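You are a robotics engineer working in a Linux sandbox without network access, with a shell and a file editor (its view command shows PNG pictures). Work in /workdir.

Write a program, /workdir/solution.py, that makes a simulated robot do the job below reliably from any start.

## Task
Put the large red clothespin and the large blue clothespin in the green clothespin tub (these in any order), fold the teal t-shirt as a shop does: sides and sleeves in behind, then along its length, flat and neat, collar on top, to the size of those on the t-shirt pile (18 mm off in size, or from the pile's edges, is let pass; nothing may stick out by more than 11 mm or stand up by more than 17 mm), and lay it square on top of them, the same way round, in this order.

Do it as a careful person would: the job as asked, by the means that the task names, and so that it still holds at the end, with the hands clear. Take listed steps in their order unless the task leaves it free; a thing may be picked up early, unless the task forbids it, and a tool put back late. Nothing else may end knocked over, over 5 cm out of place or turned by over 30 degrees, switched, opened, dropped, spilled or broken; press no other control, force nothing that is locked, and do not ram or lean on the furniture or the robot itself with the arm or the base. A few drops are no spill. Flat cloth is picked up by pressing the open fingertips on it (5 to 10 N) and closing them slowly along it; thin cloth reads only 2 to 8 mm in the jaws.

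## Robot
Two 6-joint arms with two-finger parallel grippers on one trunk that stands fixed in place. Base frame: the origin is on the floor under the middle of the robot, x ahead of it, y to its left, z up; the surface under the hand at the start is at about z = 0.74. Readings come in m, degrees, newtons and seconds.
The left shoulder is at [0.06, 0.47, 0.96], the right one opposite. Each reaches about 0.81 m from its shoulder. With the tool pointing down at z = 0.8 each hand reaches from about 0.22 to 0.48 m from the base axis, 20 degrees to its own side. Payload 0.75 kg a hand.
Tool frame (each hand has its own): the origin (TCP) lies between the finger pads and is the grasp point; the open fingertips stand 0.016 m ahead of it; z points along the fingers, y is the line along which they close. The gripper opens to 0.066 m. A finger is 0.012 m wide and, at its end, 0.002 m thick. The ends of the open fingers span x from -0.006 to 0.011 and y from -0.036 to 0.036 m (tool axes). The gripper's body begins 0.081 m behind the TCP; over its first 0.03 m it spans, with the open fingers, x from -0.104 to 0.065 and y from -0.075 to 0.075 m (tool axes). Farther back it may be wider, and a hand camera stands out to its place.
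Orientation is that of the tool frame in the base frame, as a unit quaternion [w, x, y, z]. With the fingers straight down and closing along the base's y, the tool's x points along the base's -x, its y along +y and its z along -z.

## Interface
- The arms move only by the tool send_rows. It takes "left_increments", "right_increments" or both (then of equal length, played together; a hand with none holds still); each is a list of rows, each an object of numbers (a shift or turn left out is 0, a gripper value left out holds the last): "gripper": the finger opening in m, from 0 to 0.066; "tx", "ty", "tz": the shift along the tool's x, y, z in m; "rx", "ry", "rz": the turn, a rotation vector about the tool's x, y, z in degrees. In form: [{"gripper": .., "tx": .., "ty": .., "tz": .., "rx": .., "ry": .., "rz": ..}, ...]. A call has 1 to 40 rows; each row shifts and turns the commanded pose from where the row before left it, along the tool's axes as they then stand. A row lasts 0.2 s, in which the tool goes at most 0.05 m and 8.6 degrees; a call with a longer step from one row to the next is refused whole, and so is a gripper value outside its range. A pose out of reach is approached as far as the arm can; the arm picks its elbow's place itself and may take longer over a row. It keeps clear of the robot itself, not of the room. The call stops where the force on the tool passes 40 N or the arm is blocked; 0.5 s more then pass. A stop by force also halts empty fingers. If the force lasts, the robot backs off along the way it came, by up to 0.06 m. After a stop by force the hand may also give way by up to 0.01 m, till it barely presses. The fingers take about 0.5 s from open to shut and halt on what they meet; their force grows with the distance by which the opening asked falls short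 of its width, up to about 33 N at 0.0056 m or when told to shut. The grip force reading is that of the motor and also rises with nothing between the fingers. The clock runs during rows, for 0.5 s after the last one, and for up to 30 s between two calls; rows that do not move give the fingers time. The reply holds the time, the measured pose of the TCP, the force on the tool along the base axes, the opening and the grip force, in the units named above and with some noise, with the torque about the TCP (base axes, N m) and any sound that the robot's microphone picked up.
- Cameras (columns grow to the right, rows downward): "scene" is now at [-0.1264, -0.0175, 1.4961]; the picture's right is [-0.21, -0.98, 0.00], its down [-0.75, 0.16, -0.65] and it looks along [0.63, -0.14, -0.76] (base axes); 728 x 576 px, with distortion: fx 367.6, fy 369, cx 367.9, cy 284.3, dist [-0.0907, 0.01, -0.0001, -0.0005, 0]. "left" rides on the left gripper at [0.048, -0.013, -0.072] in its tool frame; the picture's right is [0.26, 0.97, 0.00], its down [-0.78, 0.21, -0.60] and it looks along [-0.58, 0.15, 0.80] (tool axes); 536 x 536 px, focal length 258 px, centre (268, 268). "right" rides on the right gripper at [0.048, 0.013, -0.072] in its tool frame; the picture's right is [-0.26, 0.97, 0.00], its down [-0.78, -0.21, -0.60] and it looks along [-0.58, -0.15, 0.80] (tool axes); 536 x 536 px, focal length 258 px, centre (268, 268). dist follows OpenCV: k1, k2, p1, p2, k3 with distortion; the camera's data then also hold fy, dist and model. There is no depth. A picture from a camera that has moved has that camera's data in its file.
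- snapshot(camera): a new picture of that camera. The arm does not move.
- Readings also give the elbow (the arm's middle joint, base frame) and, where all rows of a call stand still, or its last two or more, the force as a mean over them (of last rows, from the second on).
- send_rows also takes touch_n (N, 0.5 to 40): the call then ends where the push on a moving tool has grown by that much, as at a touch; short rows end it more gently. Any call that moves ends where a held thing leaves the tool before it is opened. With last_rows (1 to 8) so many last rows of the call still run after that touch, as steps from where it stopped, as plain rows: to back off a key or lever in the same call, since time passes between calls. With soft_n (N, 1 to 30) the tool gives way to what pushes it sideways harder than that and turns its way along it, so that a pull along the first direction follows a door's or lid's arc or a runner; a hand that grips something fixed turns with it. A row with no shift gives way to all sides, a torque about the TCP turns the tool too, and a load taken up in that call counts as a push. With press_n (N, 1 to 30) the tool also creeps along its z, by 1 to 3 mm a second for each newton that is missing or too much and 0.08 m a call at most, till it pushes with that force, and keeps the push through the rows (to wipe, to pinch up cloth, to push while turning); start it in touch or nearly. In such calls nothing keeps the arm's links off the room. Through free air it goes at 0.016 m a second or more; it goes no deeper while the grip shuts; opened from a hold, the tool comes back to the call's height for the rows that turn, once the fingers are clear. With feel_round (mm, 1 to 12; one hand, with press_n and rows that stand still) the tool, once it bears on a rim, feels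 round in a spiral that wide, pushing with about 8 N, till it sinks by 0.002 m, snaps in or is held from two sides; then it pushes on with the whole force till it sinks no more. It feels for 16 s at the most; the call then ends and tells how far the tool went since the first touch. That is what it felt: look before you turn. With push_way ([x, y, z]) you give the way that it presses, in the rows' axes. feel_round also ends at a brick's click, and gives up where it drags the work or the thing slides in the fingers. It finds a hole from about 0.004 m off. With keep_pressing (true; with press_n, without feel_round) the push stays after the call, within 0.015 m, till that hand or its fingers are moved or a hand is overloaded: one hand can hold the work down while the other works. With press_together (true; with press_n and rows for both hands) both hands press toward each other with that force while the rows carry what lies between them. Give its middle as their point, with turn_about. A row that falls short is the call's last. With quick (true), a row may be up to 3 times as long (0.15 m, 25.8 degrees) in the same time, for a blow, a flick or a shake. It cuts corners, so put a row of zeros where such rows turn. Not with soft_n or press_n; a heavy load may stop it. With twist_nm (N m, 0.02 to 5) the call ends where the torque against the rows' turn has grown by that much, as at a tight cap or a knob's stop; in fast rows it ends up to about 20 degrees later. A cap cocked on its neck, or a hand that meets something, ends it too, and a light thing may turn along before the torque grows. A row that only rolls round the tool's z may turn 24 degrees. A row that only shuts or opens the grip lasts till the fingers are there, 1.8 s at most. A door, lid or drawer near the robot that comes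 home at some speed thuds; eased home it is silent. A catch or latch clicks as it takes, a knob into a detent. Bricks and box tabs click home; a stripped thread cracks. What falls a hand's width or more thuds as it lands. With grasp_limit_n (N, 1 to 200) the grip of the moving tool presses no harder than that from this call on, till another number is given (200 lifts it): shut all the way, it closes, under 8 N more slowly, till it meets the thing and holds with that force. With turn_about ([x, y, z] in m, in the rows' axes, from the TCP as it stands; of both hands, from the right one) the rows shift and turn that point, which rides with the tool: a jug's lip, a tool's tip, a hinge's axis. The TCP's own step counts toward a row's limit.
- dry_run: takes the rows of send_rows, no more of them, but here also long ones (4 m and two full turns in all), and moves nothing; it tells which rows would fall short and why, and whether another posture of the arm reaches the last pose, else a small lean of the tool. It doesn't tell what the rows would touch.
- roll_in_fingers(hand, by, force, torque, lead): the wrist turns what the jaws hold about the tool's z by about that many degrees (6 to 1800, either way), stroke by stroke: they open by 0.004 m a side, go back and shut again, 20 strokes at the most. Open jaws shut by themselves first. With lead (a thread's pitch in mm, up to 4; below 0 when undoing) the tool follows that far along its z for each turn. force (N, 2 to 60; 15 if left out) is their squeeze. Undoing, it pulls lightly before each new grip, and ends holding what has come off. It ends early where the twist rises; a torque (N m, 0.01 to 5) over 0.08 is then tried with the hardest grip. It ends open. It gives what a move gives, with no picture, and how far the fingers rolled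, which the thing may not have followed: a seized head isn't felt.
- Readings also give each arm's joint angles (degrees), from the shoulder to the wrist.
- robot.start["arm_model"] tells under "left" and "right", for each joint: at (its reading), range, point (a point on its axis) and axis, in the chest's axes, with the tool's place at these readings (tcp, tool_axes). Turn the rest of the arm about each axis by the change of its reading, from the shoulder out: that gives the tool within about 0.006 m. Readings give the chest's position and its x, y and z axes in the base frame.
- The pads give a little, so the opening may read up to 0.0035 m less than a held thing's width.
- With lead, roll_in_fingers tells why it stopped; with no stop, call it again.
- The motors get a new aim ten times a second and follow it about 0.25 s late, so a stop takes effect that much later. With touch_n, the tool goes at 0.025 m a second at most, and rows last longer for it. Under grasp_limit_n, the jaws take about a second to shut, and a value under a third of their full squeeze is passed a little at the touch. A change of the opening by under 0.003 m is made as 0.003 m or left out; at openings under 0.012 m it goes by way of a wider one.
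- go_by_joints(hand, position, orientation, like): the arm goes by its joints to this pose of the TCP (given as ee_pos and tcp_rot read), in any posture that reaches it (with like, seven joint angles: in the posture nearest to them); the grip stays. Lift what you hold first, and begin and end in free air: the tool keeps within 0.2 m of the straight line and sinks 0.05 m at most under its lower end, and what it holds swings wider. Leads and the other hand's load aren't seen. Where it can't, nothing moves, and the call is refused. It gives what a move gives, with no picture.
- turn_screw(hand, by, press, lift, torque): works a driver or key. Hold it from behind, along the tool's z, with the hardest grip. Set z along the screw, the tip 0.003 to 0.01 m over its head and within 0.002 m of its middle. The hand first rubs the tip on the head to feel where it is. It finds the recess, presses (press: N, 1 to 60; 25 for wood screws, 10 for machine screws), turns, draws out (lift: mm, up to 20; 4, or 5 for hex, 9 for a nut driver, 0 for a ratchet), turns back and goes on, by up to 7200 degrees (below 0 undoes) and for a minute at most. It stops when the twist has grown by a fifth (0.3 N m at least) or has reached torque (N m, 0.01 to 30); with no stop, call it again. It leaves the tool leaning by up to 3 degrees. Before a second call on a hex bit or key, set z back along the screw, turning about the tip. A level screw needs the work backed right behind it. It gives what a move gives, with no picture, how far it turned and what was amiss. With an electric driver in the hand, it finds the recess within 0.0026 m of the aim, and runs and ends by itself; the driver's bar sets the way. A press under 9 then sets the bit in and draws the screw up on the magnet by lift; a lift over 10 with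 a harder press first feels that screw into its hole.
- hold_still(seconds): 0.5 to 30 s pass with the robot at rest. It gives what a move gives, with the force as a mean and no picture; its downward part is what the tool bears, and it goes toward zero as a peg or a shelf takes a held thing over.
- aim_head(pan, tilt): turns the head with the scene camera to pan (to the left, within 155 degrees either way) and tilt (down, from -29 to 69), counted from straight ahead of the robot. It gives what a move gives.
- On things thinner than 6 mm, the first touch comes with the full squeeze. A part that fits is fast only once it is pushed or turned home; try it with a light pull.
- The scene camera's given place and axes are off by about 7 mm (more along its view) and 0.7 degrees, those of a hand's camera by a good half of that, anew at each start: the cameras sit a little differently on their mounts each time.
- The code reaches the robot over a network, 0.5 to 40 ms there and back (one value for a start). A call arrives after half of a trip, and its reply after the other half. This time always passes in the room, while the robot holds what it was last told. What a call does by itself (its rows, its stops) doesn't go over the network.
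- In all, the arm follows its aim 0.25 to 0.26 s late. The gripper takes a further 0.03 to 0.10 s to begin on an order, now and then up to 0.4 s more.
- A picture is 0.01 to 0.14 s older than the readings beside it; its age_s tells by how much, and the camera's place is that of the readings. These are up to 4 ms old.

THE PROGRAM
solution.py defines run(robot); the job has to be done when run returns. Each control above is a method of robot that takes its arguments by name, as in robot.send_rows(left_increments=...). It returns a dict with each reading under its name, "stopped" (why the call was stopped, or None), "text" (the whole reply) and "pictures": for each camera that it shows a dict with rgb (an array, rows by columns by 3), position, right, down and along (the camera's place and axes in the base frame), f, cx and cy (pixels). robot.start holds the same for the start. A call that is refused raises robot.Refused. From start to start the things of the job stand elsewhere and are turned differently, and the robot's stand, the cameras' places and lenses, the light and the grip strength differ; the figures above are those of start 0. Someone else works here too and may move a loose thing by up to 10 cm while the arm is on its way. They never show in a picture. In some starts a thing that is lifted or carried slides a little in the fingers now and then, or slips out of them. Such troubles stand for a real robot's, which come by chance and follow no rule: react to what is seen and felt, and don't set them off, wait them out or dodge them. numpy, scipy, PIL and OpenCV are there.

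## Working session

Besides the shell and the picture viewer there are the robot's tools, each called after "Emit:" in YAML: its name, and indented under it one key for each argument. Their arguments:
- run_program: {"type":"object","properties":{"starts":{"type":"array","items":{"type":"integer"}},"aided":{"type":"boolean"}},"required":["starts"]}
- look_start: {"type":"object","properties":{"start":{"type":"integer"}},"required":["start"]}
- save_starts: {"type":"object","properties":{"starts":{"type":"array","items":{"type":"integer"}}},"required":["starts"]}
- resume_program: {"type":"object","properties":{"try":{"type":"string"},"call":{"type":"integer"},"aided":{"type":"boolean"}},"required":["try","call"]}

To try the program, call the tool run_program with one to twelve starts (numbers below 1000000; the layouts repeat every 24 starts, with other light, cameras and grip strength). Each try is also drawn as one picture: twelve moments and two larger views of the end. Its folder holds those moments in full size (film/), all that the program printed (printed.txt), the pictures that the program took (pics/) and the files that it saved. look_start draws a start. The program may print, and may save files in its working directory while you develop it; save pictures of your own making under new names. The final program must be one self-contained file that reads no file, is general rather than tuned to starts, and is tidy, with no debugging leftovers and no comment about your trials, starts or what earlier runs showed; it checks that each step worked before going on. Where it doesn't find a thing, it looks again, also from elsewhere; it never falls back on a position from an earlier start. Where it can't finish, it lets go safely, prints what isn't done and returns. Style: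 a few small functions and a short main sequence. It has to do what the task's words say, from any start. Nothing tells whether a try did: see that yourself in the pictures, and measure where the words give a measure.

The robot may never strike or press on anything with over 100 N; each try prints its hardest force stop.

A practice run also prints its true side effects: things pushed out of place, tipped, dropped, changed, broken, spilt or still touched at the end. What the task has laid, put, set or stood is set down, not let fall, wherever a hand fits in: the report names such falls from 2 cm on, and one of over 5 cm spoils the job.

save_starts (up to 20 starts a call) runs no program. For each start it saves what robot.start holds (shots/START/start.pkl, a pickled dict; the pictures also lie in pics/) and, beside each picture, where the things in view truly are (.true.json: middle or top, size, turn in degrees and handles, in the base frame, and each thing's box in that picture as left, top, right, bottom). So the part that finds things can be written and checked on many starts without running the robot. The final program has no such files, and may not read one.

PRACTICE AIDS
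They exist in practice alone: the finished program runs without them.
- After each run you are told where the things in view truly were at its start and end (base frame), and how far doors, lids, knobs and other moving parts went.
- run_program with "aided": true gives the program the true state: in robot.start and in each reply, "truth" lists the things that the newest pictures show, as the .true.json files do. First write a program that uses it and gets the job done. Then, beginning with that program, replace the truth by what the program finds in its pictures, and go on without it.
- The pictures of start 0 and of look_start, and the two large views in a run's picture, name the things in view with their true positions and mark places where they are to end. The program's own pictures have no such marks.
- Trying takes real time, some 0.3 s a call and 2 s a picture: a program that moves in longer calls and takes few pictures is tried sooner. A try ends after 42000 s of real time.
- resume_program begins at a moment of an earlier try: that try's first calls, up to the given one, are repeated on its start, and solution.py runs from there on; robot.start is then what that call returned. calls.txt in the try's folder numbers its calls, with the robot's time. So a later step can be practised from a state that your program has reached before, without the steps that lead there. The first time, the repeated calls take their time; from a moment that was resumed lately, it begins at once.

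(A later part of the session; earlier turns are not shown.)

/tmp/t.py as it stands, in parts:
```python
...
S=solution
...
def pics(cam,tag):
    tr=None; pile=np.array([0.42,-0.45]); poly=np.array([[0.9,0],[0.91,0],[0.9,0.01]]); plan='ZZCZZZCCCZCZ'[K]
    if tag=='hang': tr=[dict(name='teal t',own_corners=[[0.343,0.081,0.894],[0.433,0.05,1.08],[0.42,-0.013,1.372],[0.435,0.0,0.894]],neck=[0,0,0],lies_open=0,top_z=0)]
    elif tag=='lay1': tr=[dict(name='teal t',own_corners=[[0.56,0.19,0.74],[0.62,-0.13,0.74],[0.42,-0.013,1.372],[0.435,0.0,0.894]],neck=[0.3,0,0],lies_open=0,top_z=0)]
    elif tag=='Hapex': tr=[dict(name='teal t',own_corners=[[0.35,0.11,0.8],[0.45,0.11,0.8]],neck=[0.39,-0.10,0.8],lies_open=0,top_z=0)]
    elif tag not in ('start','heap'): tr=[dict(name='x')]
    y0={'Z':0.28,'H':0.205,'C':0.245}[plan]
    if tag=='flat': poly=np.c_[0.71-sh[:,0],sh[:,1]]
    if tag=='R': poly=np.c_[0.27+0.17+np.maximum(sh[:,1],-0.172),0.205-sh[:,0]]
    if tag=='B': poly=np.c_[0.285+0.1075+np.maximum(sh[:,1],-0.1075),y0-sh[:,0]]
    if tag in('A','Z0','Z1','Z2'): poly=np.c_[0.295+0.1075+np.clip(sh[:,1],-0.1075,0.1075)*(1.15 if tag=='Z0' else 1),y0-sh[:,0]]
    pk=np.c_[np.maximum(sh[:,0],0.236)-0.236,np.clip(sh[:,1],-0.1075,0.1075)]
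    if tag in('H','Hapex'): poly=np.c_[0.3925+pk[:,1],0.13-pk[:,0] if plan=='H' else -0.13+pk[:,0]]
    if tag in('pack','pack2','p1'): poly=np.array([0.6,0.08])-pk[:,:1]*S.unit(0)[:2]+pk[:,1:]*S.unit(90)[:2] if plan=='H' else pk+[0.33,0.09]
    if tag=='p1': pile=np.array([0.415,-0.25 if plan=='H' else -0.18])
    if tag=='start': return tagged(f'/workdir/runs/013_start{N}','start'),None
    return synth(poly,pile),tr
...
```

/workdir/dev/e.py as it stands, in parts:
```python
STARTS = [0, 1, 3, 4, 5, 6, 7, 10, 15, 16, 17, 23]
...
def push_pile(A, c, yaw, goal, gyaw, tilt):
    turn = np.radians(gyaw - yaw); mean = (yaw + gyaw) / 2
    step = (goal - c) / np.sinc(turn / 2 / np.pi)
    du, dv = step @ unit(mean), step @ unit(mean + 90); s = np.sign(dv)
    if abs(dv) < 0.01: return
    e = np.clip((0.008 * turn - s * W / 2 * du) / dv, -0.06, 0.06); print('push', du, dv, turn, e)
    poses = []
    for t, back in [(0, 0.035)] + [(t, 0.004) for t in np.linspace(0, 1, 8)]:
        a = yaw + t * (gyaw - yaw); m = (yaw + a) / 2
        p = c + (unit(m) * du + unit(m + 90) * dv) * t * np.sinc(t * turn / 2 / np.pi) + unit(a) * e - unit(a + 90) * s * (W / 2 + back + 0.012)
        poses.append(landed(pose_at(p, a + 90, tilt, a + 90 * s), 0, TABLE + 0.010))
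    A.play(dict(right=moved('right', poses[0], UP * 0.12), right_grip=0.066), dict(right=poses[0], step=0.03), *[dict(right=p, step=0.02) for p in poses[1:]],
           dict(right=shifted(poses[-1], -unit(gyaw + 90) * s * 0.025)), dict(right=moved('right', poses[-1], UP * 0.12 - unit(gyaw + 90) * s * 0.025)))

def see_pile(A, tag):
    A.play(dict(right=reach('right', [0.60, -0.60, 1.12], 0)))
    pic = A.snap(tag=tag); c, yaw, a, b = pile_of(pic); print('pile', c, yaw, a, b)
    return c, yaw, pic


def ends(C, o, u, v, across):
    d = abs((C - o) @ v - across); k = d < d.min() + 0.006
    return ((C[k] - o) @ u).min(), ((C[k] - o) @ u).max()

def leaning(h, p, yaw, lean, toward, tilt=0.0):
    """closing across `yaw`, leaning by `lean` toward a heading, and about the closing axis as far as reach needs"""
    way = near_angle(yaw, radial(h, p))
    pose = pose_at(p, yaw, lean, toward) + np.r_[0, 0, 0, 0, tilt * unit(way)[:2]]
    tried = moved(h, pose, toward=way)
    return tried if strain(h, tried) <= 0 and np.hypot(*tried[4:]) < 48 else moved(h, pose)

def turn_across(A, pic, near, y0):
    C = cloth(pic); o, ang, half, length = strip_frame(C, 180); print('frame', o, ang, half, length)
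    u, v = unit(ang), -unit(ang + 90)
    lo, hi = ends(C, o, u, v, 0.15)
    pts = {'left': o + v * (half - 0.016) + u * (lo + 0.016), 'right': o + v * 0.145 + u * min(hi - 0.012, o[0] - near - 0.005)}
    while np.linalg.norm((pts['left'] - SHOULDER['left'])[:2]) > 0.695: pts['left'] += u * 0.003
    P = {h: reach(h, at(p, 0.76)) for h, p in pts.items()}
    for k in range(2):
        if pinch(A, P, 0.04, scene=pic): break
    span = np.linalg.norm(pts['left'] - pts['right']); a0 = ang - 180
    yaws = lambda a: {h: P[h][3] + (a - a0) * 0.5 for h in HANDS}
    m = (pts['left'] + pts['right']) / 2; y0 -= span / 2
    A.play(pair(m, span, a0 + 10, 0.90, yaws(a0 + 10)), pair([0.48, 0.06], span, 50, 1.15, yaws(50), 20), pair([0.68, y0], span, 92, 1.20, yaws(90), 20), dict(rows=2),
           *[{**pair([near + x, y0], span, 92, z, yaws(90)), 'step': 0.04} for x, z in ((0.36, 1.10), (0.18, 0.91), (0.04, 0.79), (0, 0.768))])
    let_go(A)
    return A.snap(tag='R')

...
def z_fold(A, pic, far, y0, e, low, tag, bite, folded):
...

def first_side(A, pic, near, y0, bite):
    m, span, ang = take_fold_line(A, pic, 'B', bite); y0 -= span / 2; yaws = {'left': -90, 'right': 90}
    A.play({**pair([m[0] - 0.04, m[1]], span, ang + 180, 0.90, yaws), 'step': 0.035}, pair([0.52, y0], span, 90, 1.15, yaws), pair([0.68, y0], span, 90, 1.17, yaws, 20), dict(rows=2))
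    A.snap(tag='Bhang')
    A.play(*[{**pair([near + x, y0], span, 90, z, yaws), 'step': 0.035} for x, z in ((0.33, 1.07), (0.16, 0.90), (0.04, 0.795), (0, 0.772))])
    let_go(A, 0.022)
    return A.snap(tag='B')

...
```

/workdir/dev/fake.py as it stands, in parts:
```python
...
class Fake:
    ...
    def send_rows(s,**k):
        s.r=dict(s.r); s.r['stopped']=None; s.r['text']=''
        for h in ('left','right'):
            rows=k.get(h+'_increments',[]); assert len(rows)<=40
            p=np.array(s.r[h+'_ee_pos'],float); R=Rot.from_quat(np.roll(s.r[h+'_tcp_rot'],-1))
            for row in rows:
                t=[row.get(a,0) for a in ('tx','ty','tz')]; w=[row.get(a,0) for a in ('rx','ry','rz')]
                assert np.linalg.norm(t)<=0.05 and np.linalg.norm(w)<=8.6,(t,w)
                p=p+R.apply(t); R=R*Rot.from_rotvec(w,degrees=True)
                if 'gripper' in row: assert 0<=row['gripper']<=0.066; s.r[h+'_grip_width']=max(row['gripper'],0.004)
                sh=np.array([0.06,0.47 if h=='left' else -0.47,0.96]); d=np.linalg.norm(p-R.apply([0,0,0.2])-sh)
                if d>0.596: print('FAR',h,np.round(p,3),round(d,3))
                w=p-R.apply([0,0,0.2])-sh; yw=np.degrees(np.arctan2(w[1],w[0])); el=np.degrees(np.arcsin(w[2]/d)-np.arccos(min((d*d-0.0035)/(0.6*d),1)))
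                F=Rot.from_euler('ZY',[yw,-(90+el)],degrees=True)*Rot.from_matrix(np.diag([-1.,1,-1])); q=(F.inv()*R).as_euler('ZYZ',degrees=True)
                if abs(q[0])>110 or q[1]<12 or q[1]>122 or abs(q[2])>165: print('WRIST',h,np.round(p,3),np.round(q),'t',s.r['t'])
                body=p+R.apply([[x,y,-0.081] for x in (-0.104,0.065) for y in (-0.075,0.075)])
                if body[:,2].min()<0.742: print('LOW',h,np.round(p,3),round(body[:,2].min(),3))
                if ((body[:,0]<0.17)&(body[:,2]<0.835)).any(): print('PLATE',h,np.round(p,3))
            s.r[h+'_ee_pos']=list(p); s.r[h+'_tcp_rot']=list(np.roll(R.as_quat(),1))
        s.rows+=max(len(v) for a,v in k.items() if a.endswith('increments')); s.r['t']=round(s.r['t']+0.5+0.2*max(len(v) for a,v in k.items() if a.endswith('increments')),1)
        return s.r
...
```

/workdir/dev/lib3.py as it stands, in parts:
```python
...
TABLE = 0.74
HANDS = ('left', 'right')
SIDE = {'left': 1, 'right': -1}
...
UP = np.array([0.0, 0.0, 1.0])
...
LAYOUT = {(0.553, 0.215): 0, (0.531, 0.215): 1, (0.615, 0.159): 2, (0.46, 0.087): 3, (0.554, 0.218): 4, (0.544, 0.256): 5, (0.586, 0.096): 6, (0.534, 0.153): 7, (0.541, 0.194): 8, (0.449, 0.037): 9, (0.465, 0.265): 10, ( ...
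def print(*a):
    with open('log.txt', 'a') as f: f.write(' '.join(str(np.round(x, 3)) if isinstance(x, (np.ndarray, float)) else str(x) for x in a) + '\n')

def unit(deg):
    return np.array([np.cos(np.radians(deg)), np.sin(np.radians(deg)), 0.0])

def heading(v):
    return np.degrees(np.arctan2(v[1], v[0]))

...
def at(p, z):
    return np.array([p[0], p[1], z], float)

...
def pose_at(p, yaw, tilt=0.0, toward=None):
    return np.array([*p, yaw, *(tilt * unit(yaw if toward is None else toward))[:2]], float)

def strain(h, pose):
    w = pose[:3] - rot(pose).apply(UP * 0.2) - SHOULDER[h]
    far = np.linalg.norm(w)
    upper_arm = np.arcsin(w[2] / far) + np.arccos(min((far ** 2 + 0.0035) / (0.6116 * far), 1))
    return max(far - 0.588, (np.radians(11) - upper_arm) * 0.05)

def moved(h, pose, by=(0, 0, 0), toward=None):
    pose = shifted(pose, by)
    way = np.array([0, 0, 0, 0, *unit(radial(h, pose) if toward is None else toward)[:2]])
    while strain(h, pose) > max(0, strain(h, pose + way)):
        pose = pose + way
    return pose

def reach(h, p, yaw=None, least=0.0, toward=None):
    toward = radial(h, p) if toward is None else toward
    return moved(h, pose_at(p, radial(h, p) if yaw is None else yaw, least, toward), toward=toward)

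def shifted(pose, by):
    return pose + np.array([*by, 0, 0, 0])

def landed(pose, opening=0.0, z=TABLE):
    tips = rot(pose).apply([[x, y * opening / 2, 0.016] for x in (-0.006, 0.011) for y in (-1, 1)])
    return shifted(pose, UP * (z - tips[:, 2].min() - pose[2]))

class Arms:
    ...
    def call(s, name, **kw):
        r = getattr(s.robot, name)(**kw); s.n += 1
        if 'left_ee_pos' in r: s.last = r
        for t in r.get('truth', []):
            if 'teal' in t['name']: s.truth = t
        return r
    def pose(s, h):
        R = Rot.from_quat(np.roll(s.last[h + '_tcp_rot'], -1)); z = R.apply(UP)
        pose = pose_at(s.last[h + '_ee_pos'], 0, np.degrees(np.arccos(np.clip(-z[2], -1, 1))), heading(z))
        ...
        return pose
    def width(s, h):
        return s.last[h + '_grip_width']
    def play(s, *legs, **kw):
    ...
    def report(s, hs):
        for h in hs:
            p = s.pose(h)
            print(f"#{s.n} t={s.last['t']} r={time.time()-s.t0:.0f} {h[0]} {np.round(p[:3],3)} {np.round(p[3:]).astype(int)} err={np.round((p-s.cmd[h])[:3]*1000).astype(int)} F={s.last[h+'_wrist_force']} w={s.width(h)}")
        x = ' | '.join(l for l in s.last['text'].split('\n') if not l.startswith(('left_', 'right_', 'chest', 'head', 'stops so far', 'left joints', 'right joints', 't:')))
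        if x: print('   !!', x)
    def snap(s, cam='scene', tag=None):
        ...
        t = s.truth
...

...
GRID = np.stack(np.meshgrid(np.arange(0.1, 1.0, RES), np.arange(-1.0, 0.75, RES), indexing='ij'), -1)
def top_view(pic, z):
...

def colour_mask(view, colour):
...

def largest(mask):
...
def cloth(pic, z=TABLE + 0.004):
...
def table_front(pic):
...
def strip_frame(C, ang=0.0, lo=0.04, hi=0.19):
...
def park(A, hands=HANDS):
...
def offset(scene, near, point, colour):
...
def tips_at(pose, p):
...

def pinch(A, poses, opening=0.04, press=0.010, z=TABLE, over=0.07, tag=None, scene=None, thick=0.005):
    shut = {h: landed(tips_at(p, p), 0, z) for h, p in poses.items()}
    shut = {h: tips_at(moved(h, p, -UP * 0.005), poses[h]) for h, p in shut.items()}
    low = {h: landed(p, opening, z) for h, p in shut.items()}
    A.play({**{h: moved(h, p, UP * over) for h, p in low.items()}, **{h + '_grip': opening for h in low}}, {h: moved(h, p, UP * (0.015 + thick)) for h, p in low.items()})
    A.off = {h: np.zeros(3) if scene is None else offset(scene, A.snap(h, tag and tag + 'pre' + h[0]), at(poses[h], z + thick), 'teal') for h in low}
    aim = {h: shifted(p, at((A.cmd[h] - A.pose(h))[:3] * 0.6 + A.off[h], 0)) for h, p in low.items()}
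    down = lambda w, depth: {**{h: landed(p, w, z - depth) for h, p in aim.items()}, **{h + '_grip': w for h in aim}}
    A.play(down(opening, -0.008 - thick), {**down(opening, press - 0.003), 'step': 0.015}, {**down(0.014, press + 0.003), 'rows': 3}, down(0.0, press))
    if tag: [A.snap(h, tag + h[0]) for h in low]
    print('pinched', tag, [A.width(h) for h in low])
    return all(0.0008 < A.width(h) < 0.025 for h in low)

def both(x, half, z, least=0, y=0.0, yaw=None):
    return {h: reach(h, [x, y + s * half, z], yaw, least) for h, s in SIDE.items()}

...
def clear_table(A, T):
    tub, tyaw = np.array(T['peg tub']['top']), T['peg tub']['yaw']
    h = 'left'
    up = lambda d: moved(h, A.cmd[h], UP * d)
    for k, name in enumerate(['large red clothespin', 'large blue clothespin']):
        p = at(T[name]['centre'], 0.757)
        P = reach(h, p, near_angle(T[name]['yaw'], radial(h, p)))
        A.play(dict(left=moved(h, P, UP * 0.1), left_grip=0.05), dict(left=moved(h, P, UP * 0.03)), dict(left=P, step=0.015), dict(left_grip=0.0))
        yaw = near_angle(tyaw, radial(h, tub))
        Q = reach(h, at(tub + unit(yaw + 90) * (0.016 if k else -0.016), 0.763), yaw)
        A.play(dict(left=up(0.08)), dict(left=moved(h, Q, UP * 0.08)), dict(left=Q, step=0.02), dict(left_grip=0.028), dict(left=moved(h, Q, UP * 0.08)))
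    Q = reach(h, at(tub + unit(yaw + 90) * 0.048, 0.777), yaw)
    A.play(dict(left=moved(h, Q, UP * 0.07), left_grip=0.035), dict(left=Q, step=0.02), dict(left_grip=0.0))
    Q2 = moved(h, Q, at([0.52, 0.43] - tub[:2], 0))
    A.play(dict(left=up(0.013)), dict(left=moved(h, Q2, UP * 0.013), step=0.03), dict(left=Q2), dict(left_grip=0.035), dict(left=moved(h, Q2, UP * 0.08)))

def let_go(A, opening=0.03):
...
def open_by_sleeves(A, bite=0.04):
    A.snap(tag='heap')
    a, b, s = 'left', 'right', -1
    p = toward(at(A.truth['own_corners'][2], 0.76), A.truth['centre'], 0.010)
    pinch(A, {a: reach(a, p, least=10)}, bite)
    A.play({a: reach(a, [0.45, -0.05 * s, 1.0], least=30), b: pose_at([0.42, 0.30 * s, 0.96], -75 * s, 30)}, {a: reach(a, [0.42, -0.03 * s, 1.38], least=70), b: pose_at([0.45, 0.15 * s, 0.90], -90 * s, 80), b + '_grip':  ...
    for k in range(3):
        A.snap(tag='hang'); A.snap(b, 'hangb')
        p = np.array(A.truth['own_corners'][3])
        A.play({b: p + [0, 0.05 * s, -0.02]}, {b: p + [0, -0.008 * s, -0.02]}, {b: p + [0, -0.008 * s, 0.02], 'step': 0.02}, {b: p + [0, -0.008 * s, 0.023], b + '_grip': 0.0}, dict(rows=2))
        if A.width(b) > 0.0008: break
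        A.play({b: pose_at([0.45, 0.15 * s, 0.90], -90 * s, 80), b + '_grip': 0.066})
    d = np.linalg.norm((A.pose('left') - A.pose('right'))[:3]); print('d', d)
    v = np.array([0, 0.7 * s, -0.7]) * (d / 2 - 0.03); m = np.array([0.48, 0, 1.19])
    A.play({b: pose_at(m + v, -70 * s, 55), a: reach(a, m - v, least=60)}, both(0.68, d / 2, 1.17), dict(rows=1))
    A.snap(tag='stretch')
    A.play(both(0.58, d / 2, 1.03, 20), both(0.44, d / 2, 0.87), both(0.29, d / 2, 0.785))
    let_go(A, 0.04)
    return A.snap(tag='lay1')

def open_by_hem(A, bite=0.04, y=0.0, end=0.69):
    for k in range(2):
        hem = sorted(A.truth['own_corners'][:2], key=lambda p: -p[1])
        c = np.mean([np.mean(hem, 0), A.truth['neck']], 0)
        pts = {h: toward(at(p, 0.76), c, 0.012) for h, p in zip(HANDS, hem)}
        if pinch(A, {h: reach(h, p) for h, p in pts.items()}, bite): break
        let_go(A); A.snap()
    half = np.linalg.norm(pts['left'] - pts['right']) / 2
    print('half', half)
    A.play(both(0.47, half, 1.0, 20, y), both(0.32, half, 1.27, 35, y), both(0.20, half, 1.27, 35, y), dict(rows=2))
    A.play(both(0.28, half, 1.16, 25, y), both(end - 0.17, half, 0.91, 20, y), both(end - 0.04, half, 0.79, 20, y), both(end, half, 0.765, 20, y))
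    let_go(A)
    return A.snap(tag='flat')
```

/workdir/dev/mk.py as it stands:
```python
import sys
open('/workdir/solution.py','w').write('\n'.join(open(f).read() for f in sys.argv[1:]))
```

View /tmp/m.png

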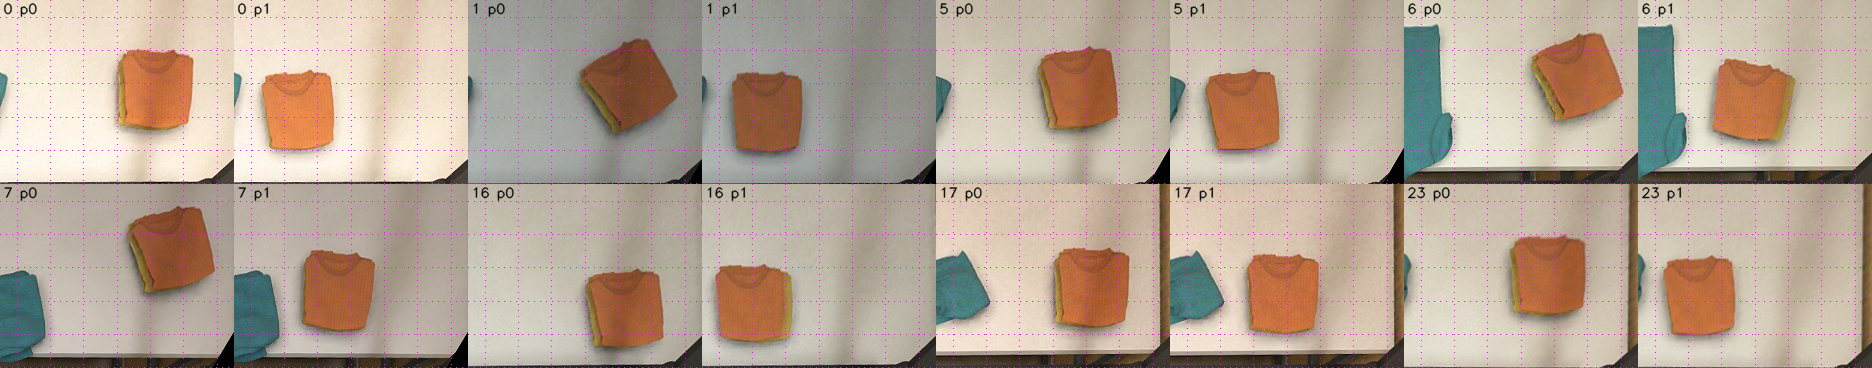

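```bash
cd /workdir; cp dev/e.py dev/e015.py; python3 - <<'E'
s=open('dev/lib3.py').read()
old=s[s.index("def pinch("):s.index("def both(")]
new='''def pinch(A, poses, opening=0.04, press=0.010, z=TABLE, over=0.07, tag=None, scene=None, thick=0.005, ends=None):
    shut = {h: landed(tips_at(p, p), 0, z) for h, p in poses.items()}
    shut = {h: tips_at(moved(h, p, -UP * 0.005), poses[h]) for h, p in shut.items()}
    low = {h: landed(p, opening, z) for h, p in shut.items()}
    sweep = {h: tips_at(ends[h], ends[h]) - shut[h] if ends else np.zeros(6) for h in low}
    A.play({**{h: moved(h, p, UP * over) for h, p in low.items()}, **{h + '_grip': opening for h in low}}, {h: moved(h, p, UP * (0.015 + thick)) for h, p in low.items()})
    A.off = {h: np.zeros(3) if scene is None else offset(scene, A.snap(h, tag and tag + 'pre' + h[0]), at(poses[h], z + thick), 'teal') for h in low}
    aim = {h: shifted(p, at((A.cmd[h] - A.pose(h))[:3] * 0.6 + A.off[h], 0)) for h, p in low.items()}
    down = lambda w, depth: {**{h: landed(p + sweep[h] * (1 - w / opening), w, z - depth) for h, p in aim.items()}, **{h + '_grip': w for h in aim}}
    A.play(down(opening, -0.008 - thick), {**down(opening, press - 0.003), 'step': 0.015}, *[{**down(w, press + 0.003), 'rows': 3} for w in ([opening / 2 + 0.007, 0.014] if ends else [0.014])], down(0.0, press))
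    if tag: [A.snap(h, tag + h[0]) for h in low]
    print('pinched', tag, [A.width(h) for h in low])
    return all(0.0008 < A.width(h) < 0.025 for h in low)

'''
s=s.replace(old,new)
s=s.replace("[0.52, 0.43] - tub[:2]","[0.66, 0.43] - tub[:2]").replace("end=0.69","end=0.665")
s=s.replace("p = np.array(A.truth['own_corners'][3])\n","p = np.array(A.truth['own_corners'][3]) + [0, 0.012 * k, 0.008 * k]\n")
s=s.replace("        if x: print('   !!', x)","        if x: print('   !!', x[:150])")
open('dev/lib3.py','w').write(s)
e=open('dev/e015.py').read()
keep=e[:e.index("def first_side")]
keep=keep.replace("> 0.695: pts","> 0.68: pts").replace("0, TABLE + 0.010))","0, TABLE + 0.002))")
keep+='''def pointing(h, p, way, tilt, roll=0.0):
    base = pose_at(p, way + SIDE[h] * (90 - roll))
    tries = sorted(((i, f) for i in np.arange(tilt, min(tilt, 18) - 1, -5) for f in range(-80, 81, 4) if np.hypot(i, f) < 86), key=lambda q: np.hypot(q[0] - tilt, q[1]))
    poses = [base + np.r_[0, 0, 0, 0, (unit(way) * i + unit(way + 90) * f)[:2]] for i, f in tries]
    return next((q for q in poses if strain(h, q) <= 0), None) if any(strain(h, q) <= 0 for q in poses) else min(poses, key=lambda q: strain(h, q))

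def grip_sides(A, pic, o, ang, along, deep, tag, thick=0.008):
    u, v = unit(ang), unit(ang + 90)
    edge = dict(zip(HANDS[::-1], ends(cloth(pic, TABLE + thick), o, v, u, along))); opening = min(deep + 0.015, 0.066)
    pins = {h: o + u * along + v * (edge[h] - s * deep) for h, s in SIDE.items()}
    span = np.linalg.norm(pins['left'] - pins['right']); first = np.degrees(0.6 * thick / opening); last = max(first + 4, (0.18 - span) * 300)
    shut = {h: pointing(h, landed(pose_at(pins[h], 0), 0, TABLE - 0.004)[:3], ang - 90 * s, last) for h, s in SIDE.items()}
    P = {h: shut[h] + np.r_[v * s * opening / 2, 0, (last - first) * v[:2] * s] for h, s in SIDE.items()}
    for k in range(2):
        if pinch(A, P, opening, scene=pic, tag=tag, thick=thick, ends=shut): break
    print('span', span, last)
    m = sum(p + A.off[h] for h, p in pins.items()) / 2
    def leg(p, z, a, tilt, roll=0, step=0.03, wider=0.0):
        return {**{h: pointing(h, at(at(p, 0) + unit(a + 90) * s * ((span + wider) / 2 + 0.003 + 0.016 * np.sin(np.radians(tilt))), z + 0.016 * np.cos(np.radians(tilt))), a - 90 * s, tilt, roll) for h, s in SIDE.items()}, 'step': step}
    return m, leg, max(last, 15)

def slide_off(A, ang, by):
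    A.play({**{h: shifted(A.cmd[h], UP * 0.004) for h in HANDS}, 'left_grip': 0.02, 'right_grip': 0.02, 'rows': 2},
           {**{h: shifted(A.cmd[h], UP * 0.008 + unit(ang + 90) * s * by) for h, s in SIDE.items()}, 'step': 0.015})
    park(A)

def by_middle(A, pic, deep, tilt, end):
    o, ang, half, length = strip_frame(cloth(pic, TABLE + 0.008), -90, 0.08, 0.36); print('strip', o, ang, half, length)
    m, leg, least = grip_sides(A, pic, o, ang, length / 2 - 0.005, deep, 'M'); tilt = max(tilt, least); w = unit(0)
    A.play(leg(m, 0.86, ang, least), leg(m, 1.01, ang, least), dict(rows=1)); A.snap(tag='Mup')
    A.play(leg([0.44, 0.05], 1.02, -45, (least + tilt) / 2), leg([0.47, end[1]], 1.02, 0, tilt), dict(rows=2)); A.snap(tag='Mhang'); A.snap('right', 'Mhangr')
    A.play(leg(end + w * 0.33, 1.01, 0, tilt), dict(rows=2), *[leg(end + w * x, TABLE + z, 0, min(tilt, 50 + z * 200), step=0.022) for x, z in ((0.32, 0.245), (0.27, 0.215), (0.2, 0.17), (0.1, 0.09), (0.03, 0.035), (0, 0.016))])
    A.snap(tag='Mlaid')
    slide_off(A, 0, deep + 0.01 if tilt > 30 else 0.01)
    return A.snap(tag='pack')

def by_shoulders(A, pic, deep, tilt, end):
    o, ang, half, length = strip_frame(cloth(pic, TABLE + 0.008), -90, 0.08, 0.36); print('strip', o, ang, half, length)
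    back = 0.047 + deep * 0.7
    m, leg, least = grip_sides(A, pic, o, ang, length - back, deep, 'M'); tilt = max(tilt, least); w = unit(0); roll = tilt * (tilt > 30)
    hang = length - back; top = L - back; end = end + w * top
    A.play(leg(m - unit(ang) * 0.04, 0.90, ang, least), leg(m - unit(ang) * 0.10, TABLE + hang + 0.025, ang, least, step=0.04), dict(rows=1)); A.snap(tag='Mup')
    A.play(leg([0.47, 0.07], TABLE + hang + 0.03, -45, (least + tilt) / 2, roll / 2), leg([0.52, end[1]], TABLE + hang + 0.03, 0, tilt, roll), dict(rows=2)); A.snap(tag='Mhang'); A.snap('right', 'Mhangr')
    path = [(back + 0.06, hang + 0.025), (back + 0.02, hang - 0.015), (back - 0.07, hang - 0.08), (0.045 - top, top + 0.055), (-0.04 - top, top - 0.01), (-0.025 - top, top - 0.035)]
    A.play(*[leg(end + w * x, TABLE + z, 0, tilt, roll, 0.025) for x, z in path]); A.snap(tag='Mmid')
    A.play(*[leg(end + w * x, TABLE + z, 0, min(tilt, 50 + z * 200), roll * r, 0.022) for x, z, r in ((-0.09, 0.09, 0.9), (-0.035, 0.045, 0.7), (-0.003, 0.024, 0.5), (0, 0.02, 0))])
    A.snap(tag='Mlaid')
    slide_off(A, 0, deep + 0.01 if tilt > 30 else 0.01)
    return A.snap(tag='pack')

def packet(pic):
    C = cloth(pic, TABLE + 0.012); u = unit(0)
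    for _ in range(2):
        U = C @ u; o = C[U < U.min() + 0.05]; v = np.cross(UP, u)
        o = u * np.percentile(U, 4) + v * ((o @ v).max() + (o @ v).min()) / 2
        far = sum(ends(C, o, v, u, 0.17)) / 2; u = unit(heading(u * 0.15 + v * far))
    v = np.cross(UP, u); widths = [np.ptp(ends(C, o, v, u, a)) for a in (0.04, 0.11, 0.17)]; length = ((C - o) @ u).max()
    print('packet', o, heading(u), np.array(widths), length)
    return C, o, heading(u), widths, length

def relay(A, pic):
    C, o, ang, widths, length = packet(pic); u, v = unit(ang), unit(ang + 90)
    along = np.mean([ends(C, o, u, v, s * 0.1)[1] for s in (1, -1)]) - 0.017
    pinch(A, {h: leaning(h, at(o + u * along + v * s * 0.103, 0.76), ang, 0, 0) for h, s in SIDE.items()}, 0.04, scene=pic, tag='S', thick=0.012)
    leg = lambda a, z, half: {**{h: leaning(h, at(o + A.off[h] + u * a + v * s * half, 0.756 + z), ang, 15, ang - 90 * s) for h, s in SIDE.items()}, 'step': 0.025}
    A.play(leg(along - 0.02, 0.08, 0.105), leg(0.08, along - 0.03, 0.1), dict(rows=2)); A.snap(tag='Sup')
    A.play(leg(0.09, along - 0.05, 0.08), leg(0.14, 0.115, 0.08), leg(along - 0.025, 0.06, 0.1), leg(along, 0.02, 0.107))
    let_go(A, 0.022)
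    return A.snap(tag='packS')

def by_collar_end(A, pic, c, pyaw, deep):
    C, o, ang, widths, length = packet(pic); u, w = unit(ang), unit(pyaw); hang = length - 0.06; top = 0.781
    m, leg, least = grip_sides(A, pic, o, ang, hang, deep, 'T', 0.014)
    A.play(leg(m - u * 0.015, 0.82, ang, 35, 15, 0.02), dict(rows=1)); A.snap(tag='Tup')
    start = c - w * (L / 2 + 0.015)
    A.play(leg(m - u * 0.11, TABLE + hang, ang, 60, 55), leg(m - u * 0.12, top + hang + 0.04, ang, 60, 65), leg(start, top + hang + 0.035, pyaw, 60, 65), dict(rows=2)); A.snap(tag='Thang')
    A.play(*[leg(start + w * (hang + 0.015) * x, top + 0.02 + (hang - 0.02) * z, pyaw, 58, r, 0.02) for x, z, r in ((0.03, 0.97, 65), (0.3, 0.8, 60), (0.62, 0.52, 50), (0.9, 0.18, 35), (1.0, 0.03, 25), (1.0, 0.0, 0))])
    A.snap(tag='Tlaid')
    slide_off(A, pyaw, deep + 0.01)

VARIANTS = [('M', 0.05, 65), ('M', 0.05, 20), ('S', 0.045, 60), ('M', 0.035, 65), ('M', 0.035, 40), ('S', 0.03, 60), ('M', 0.05, 65), ('M', 0.02, 65), ('M', 0.035, 15), ('S', 0.045, 20), ('M', 0.045, 45), ('S', 0.04, 60)]

def run(robot):
    A = Arms(robot)
    T = {t['name']: t for t in robot.start['truth']}
    k = STARTS.index(LAYOUT[tuple(T['peg tub']['top'][:2])])
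    plan, deep, tilt = VARIANTS[k]; print('variant', plan, deep, tilt)
    A.call('aim_head', pan=0, tilt=46)
    park(A)
    pic = A.snap(tag='start'); view = top_view(pic, 0.752); front = table_front(pic)
    seen = [GRID[largest(colour_mask(view, c) * (GRID[..., 1] < 0.42) * (GRID[..., 1] > -0.1)) > 0].mean(0) for c in ('red', 'blue')]
    A.fix = at(np.mean([T[f'large {c} clothespin']['centre'][:2] for c in ('red', 'blue')], 0) - np.mean(seen, 0), 0); print('fix', A.fix, 'front', front)
    near = max(0.285, front + A.fix[0] + 0.025)
    clear_table(A, T); park(A, ['left'])
    open_by_sleeves(A)
    pic = open_by_hem(A)
    pic = turn_across(A, pic, near, 0.19)
    e = -0.178
    for i in range(3):
        pic = z_fold(A, pic, near + 0.22, 0.27 if plan == 'M' else 0.40, e, 0, f'Z{i}', 0.042, i > 0)
        o, ang, half, length = strip_frame(cloth(pic), -90, 0.04, 0.36); print('Z result', e, 2 * half, ang, length)
        if abs(2 * half - 0.208) < 0.012 or length < 0.46: break
        e += np.clip(2 * (2 * half - 0.208), -0.03, 0.03) * (2 * half < 0.235 or 0.5)
    if length < 0.46: return
    pic = (by_middle if plan == 'M' else by_shoulders)(A, pic, deep, tilt, np.array([max(0.29, near), 0.06, 0]))
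    if max(packet(pic)[3]) > 0.235 and plan == 'M': pic = relay(A, pic)
    c, yaw, _ = see_pile(A, 'p0')
    left = cloth(pic)[:, 1].min() - 0.035
    for i in range(2):
        goal = np.array([near + 0.11, left - W / 2, 0])
        if abs(c[1] - goal[1]) < 0.025: break
        push_pile(A, c, yaw, goal, 0, 15)
        c, yaw, pic = see_pile(A, 'p1')
    park(A, ['right']); pic = A.snap(tag='pack2')
    by_collar_end(A, pic, c, yaw, (0.025, 0.04)[k % 2])
    A.snap(tag='end')
    A.play(dict(right=reach('right', at(c - unit(yaw) * 0.10, 0.98), yaw), right_grip=0.066)); A.snap('right', 'endr')
'''
open('dev/e.py','w').write(keep)
t=open('/tmp/t.py').read()
t=t.replace("plan='ZZCZZZCCCZCZ'[K]","plan=S.VARIANTS[K][0]").replace("y0={'Z':0.28,'H':0.205,'C':0.245}[plan]","y0={'M':0.285,'S':0.415}[plan]")
t=t.replace("0.71-sh","0.685-sh").replace("('pack','pack2','p1')","('pack','packS','pack2','p1')").replace("else pk+[0.33,0.09]","else pk*[1,1.15 if tag=='pack' else 1]+[0.285,0.06]").replace("else -0.18])","else -0.19])").replace("[0.415,-0.25","[0.395,-0.25")
open('/tmp/t.py','w').write(t)
E
python3 dev/mk.py dev/lib3.py dev/e.py; cd /tmp/w; rm -f log.txt; time python3 /tmp/t.py 0 1 2 9 2>&1 | awk 'NR%2==0 || !/WRIST|FAR|LOW|PLATE/' | head -60
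```

```text
WRIST right [0.435 0.008 0.887] [ 110.   57. -137.] t 34.9
WRIST right [0.337 0.055 0.745] [-21.  61. 168.] t 128.0
WRIST right [0.335 0.056 0.797] [-20.  66. 166.] t 130.5
WRIST left [0.32  0.133 0.784] [-110.   49.   69.] t 136.9
WRIST left [0.29  0.133 0.766] [-117.   46.   74.] t 136.9
WRIST right [ 0.32  -0.013  0.784] [115.  38. -57.] t 136.9
WRIST right [ 0.29  -0.013  0.766] [120.  35. -60.] t 136.9
WRIST left [0.29  0.133 0.77 ] [-117.   45.   73.] t 143.2
WRIST left [0.29  0.157 0.771] [-114.   47.   75.] t 143.2
WRIST left [0.29  0.181 0.773] [-111.   48.   77.] t 143.2
WRIST right [ 0.29  -0.013  0.77 ] [120.  34. -60.] t 143.2
WRIST right [ 0.29  -0.037  0.771] [120.  37. -63.] t 143.2
WRIST right [ 0.29  -0.061  0.773] [120.  39. -65.] t 143.2
WRIST right [ 0.29  -0.073  0.809] [113.  37. -59.] t 145.1
0 201.4
WRIST right [0.435 0.008 0.874] [ 111.   57. -138.] t 34.9
WRIST right [0.33  0.055 0.744] [-17.  62. 166.] t 128.0
WRIST right [0.336 0.056 0.771] [-21.  63. 167.] t 130.5
WRIST right [0.335 0.057 0.823] [-20.  69. 165.] t 130.5
1 201.0
WRIST right [0.435 0.008 0.874] [ 111.   57. -138.] t 34.9
WRIST right [0.332 0.019 0.745] [-19.  54. 167.] t 128.2
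WRIST right [ 0.25  -0.019  0.904] [ 114.   32. -107.] t 139.1
WRIST right [ 0.265 -0.019  0.879] [ 116.   35. -111.] t 139.1
WRIST right [ 0.285 -0.019  0.87 ] [ 113.   36. -109.] t 144.6
LOW right [ 0.452 -0.018  0.773] 0.74
2 191.5
WRIST right [0.435 0.008 0.874] [ 111.   57. -138.] t 34.9
WRIST right [0.332 0.019 0.745] [-19.  54. 167.] t 128.2
FAR right [0.381 0.063 1.183] 0.597
FAR right [0.407 0.035 1.184] 0.612
FAR right [0.426 0.019 1.185] 0.623
FAR right [0.437 0.015 1.185] 0.627
FAR right [0.448 0.012 1.185] 0.628
FAR right [0.459 0.008 1.185] 0.627
FAR right [0.47  0.005 1.185] 0.622
FAR right [0.481 0.002 1.185] 0.615
FAR right [ 0.492 -0.002  1.185] 0.606
9 191.5
real	0m8.797s
user	0m8.230s
sys	0m0.890s
```

```bash
cd /workdir; python3 - <<'E'
e=open('dev/e.py').read()
e=e.replace("for i in np.arange(tilt, min(tilt, 18) - 1, -5) for f","for i in [*np.arange(tilt, min(tilt, 18) - 1, -5), *np.arange(tilt + 5, 80, 5)] for f")
e=e.replace("ang - 90 * s, last) for h","ang - 90 * s, last, about[h]) for h").replace("a - 90 * s, tilt, roll) for h","a - 90 * s, tilt, roll + about[h]) for h")
e=e.replace("    shut = {h: pointing(","    about = {'left': 0, 'right': 180 * (ang < -45)}\n    shut = {h: pointing(")
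e=e.replace("roll = tilt * (tilt > 30)","roll = 40 * (tilt > 30)")
e=e.replace("    return next((q for q in poses if strain(h, q) <= 0), None) if any(strain(h, q) <= 0 for q in poses) else min(poses, key=lambda q: strain(h, q))","    return next((q for q in poses if strain(h, q) <= 0), poses[0])")
e=e.replace("min(tilt, 50 + z * 200), roll * r","min(tilt, 42 + z * 200), roll * r")
open('dev/e.py','w').write(e)
E
sed -i 's/abs(q\[0\])>110/abs(q[0])>135/' dev/fake.py
python3 dev/mk.py dev/lib3.py dev/e.py; cd /tmp/w; rm -f log.txt; time python3 /tmp/t.py 0 1 2 7 9 2>&1 | awk 'NR%2==0 || !/WRIST|FAR|LOW|PLATE/' | head -60; grep -A14 "^strip" log.txt | head -42 | cut -c1-60
```

```text
WRIST right [ 0.47  -0.015  1.027] [ 70.  53. 180.] t 133.6
WRIST right [ 0.47  -0.015  1.027] [ 70.  53. 180.] t 133.6
WRIST right [ 0.52  -0.015  1.023] [ 70.  51. 177.] t 137.1
WRIST right [ 0.57  -0.015  1.02 ] [ 71.  49. 175.] t 137.1
WRIST right [ 0.62  -0.015  1.017] [ 69.  47. 176.] t 137.1
WRIST right [ 0.62  -0.015  1.017] [ 69.  47. 176.] t 137.1
WRIST right [ 0.61  -0.015  0.992] [  63.   50. -178.] t 137.1
WRIST right [ 0.577 -0.015  0.972] [  65.   57. -177.] t 137.1
WRIST right [ 0.542 -0.015  0.951] [ 70.  57. 178.] t 137.1
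WRIST right [ 0.507 -0.015  0.928] [ 76.  53. 168.] t 137.1
WRIST right [ 0.297 -0.144  0.87 ] [  78.   34. -178.] t 145.3
0 204.2
1 203.4
WRIST right [ 0.507 -0.014  1.178] [ 51.  59. 173.] t 134.0
WRIST right [ 0.455 -0.017  0.773] [ 66.  38. 168.] t 147.1
WRIST right [ 0.455 -0.03   0.776] [ 67.  39. 166.] t 147.1
WRIST right [ 0.45  -0.089  0.855] [ 58.  44. 179.] t 148.8
2 193.1
WRIST right [ 0.47  -0.045  1.027] [ 71.  55. 176.] t 133.6
WRIST right [ 0.47  -0.045  1.027] [ 71.  55. 176.] t 133.6
WRIST right [ 0.52  -0.045  1.023] [ 69.  54. 176.] t 137.1
WRIST right [ 0.57  -0.045  1.02 ] [ 66.  53. 178.] t 137.1
WRIST right [ 0.62  -0.045  1.017] [  62.   54. -177.] t 137.1
WRIST right [ 0.62  -0.045  1.017] [  62.   54. -177.] t 137.1
WRIST right [ 0.61  -0.045  0.992] [  64.   55. -179.] t 137.1
WRIST right [ 0.577 -0.045  0.972] [ 67.  59. 179.] t 137.1
WRIST right [ 0.542 -0.045  0.951] [ 71.  59. 173.] t 137.1
WRIST right [ 0.295 -0.126  0.863] [ 85.  34. 169.] t 144.9
7 204.0
9 191.1
strip [0.401 0.292 0.   ] -90.366 0.107 0.481
#67 t=128.2 r=1 l [0.49  0.059 0.784] [-90  -4 -16] err=[0 0
#67 t=128.2 r=1 r [0.308 0.059 0.781] [90  4  0] err=[0 0 0]
#68 snap left Mprel
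#69 snap right Mprer
#70 t=130.7 r=1 l [0.461 0.059 0.747] [-90 -20 -16] err=[0 0
#70 t=130.7 r=1 r [0.337 0.059 0.745] [90 20  0] err=[0 0 0]
#71 snap left Ml
#72 snap right Mr
pinched M [0.004, 0.004]
span 0.114 19.778
#73 t=133.6 r=1 l [0.464 0.056 1.025] [-90 -20 -40] err=[0 0
#73 t=133.6 r=1 r [0.334 0.057 1.025] [90 20 12] err=[0 0 0]
#74 snap scene Mup own=[[0.485, -0.216, 0.743], [0.425, -0.2
#75 t=137.1 r=1 l [0.47  0.135 1.027] [  0   0 -65] err=[0 0
--
strip [0.401 0.292 0.   ] -90.366 0.107 0.481
#67 t=128.2 r=1 l [0.49  0.059 0.784] [-90  -4 -16] err=[0 0
#67 t=128.2 r=1 r [0.308 0.059 0.781] [90  4  0] err=[0 0 0]
#68 snap left Mprel
#69 snap right Mprer
#70 t=130.7 r=1 l [0.461 0.059 0.747] [-90 -20 -16] err=[0 0
#70 t=130.7 r=1 r [0.337 0.059 0.745] [90 20  0] err=[0 0 0]
#71 snap left Ml
#72 snap right Mr
pinched M [0.004, 0.004]
span 0.114 19.778
#73 t=133.6 r=1 l [0.464 0.056 1.025] [-90 -20 -40] err=[0 0
#73 t=133.6 r=1 r [0.334 0.057 1.025] [90 20 12] err=[0 0 0]
#74 snap scene Mup own=[[0.485, -0.216, 0.743], [0.425, -0.2
#75 t=136.9 r=1 l [0.47  0.126 1.035] [  0   0 -20] err=[0 0
--
strip [0.399 0.42  0.   ] -90.066 0.107 0.478
#67 t=128.2 r=1 l [0.492 0.026 0.785] [-90  -5 -28] err=[0 0
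#67 t=128.2 r=1 r [0.306 0.023 0.781] [90  5  0] err=[0 0 0]
#68 snap left Mprel
#69 snap right Mprer
#70 t=130.7 r=1 l [0.466 0.026 0.749] [-90 -17 -28] err=[0 0
#70 t=130.7 r=1 r [0.332 0.023 0.745] [90 17  0] err=[0 0 0]
#71 snap left Ml
#72 snap right Mr
pinched M [0.004, 0.004]
real	0m9.803s
user	0m9.410s
sys	0m0.840s
```

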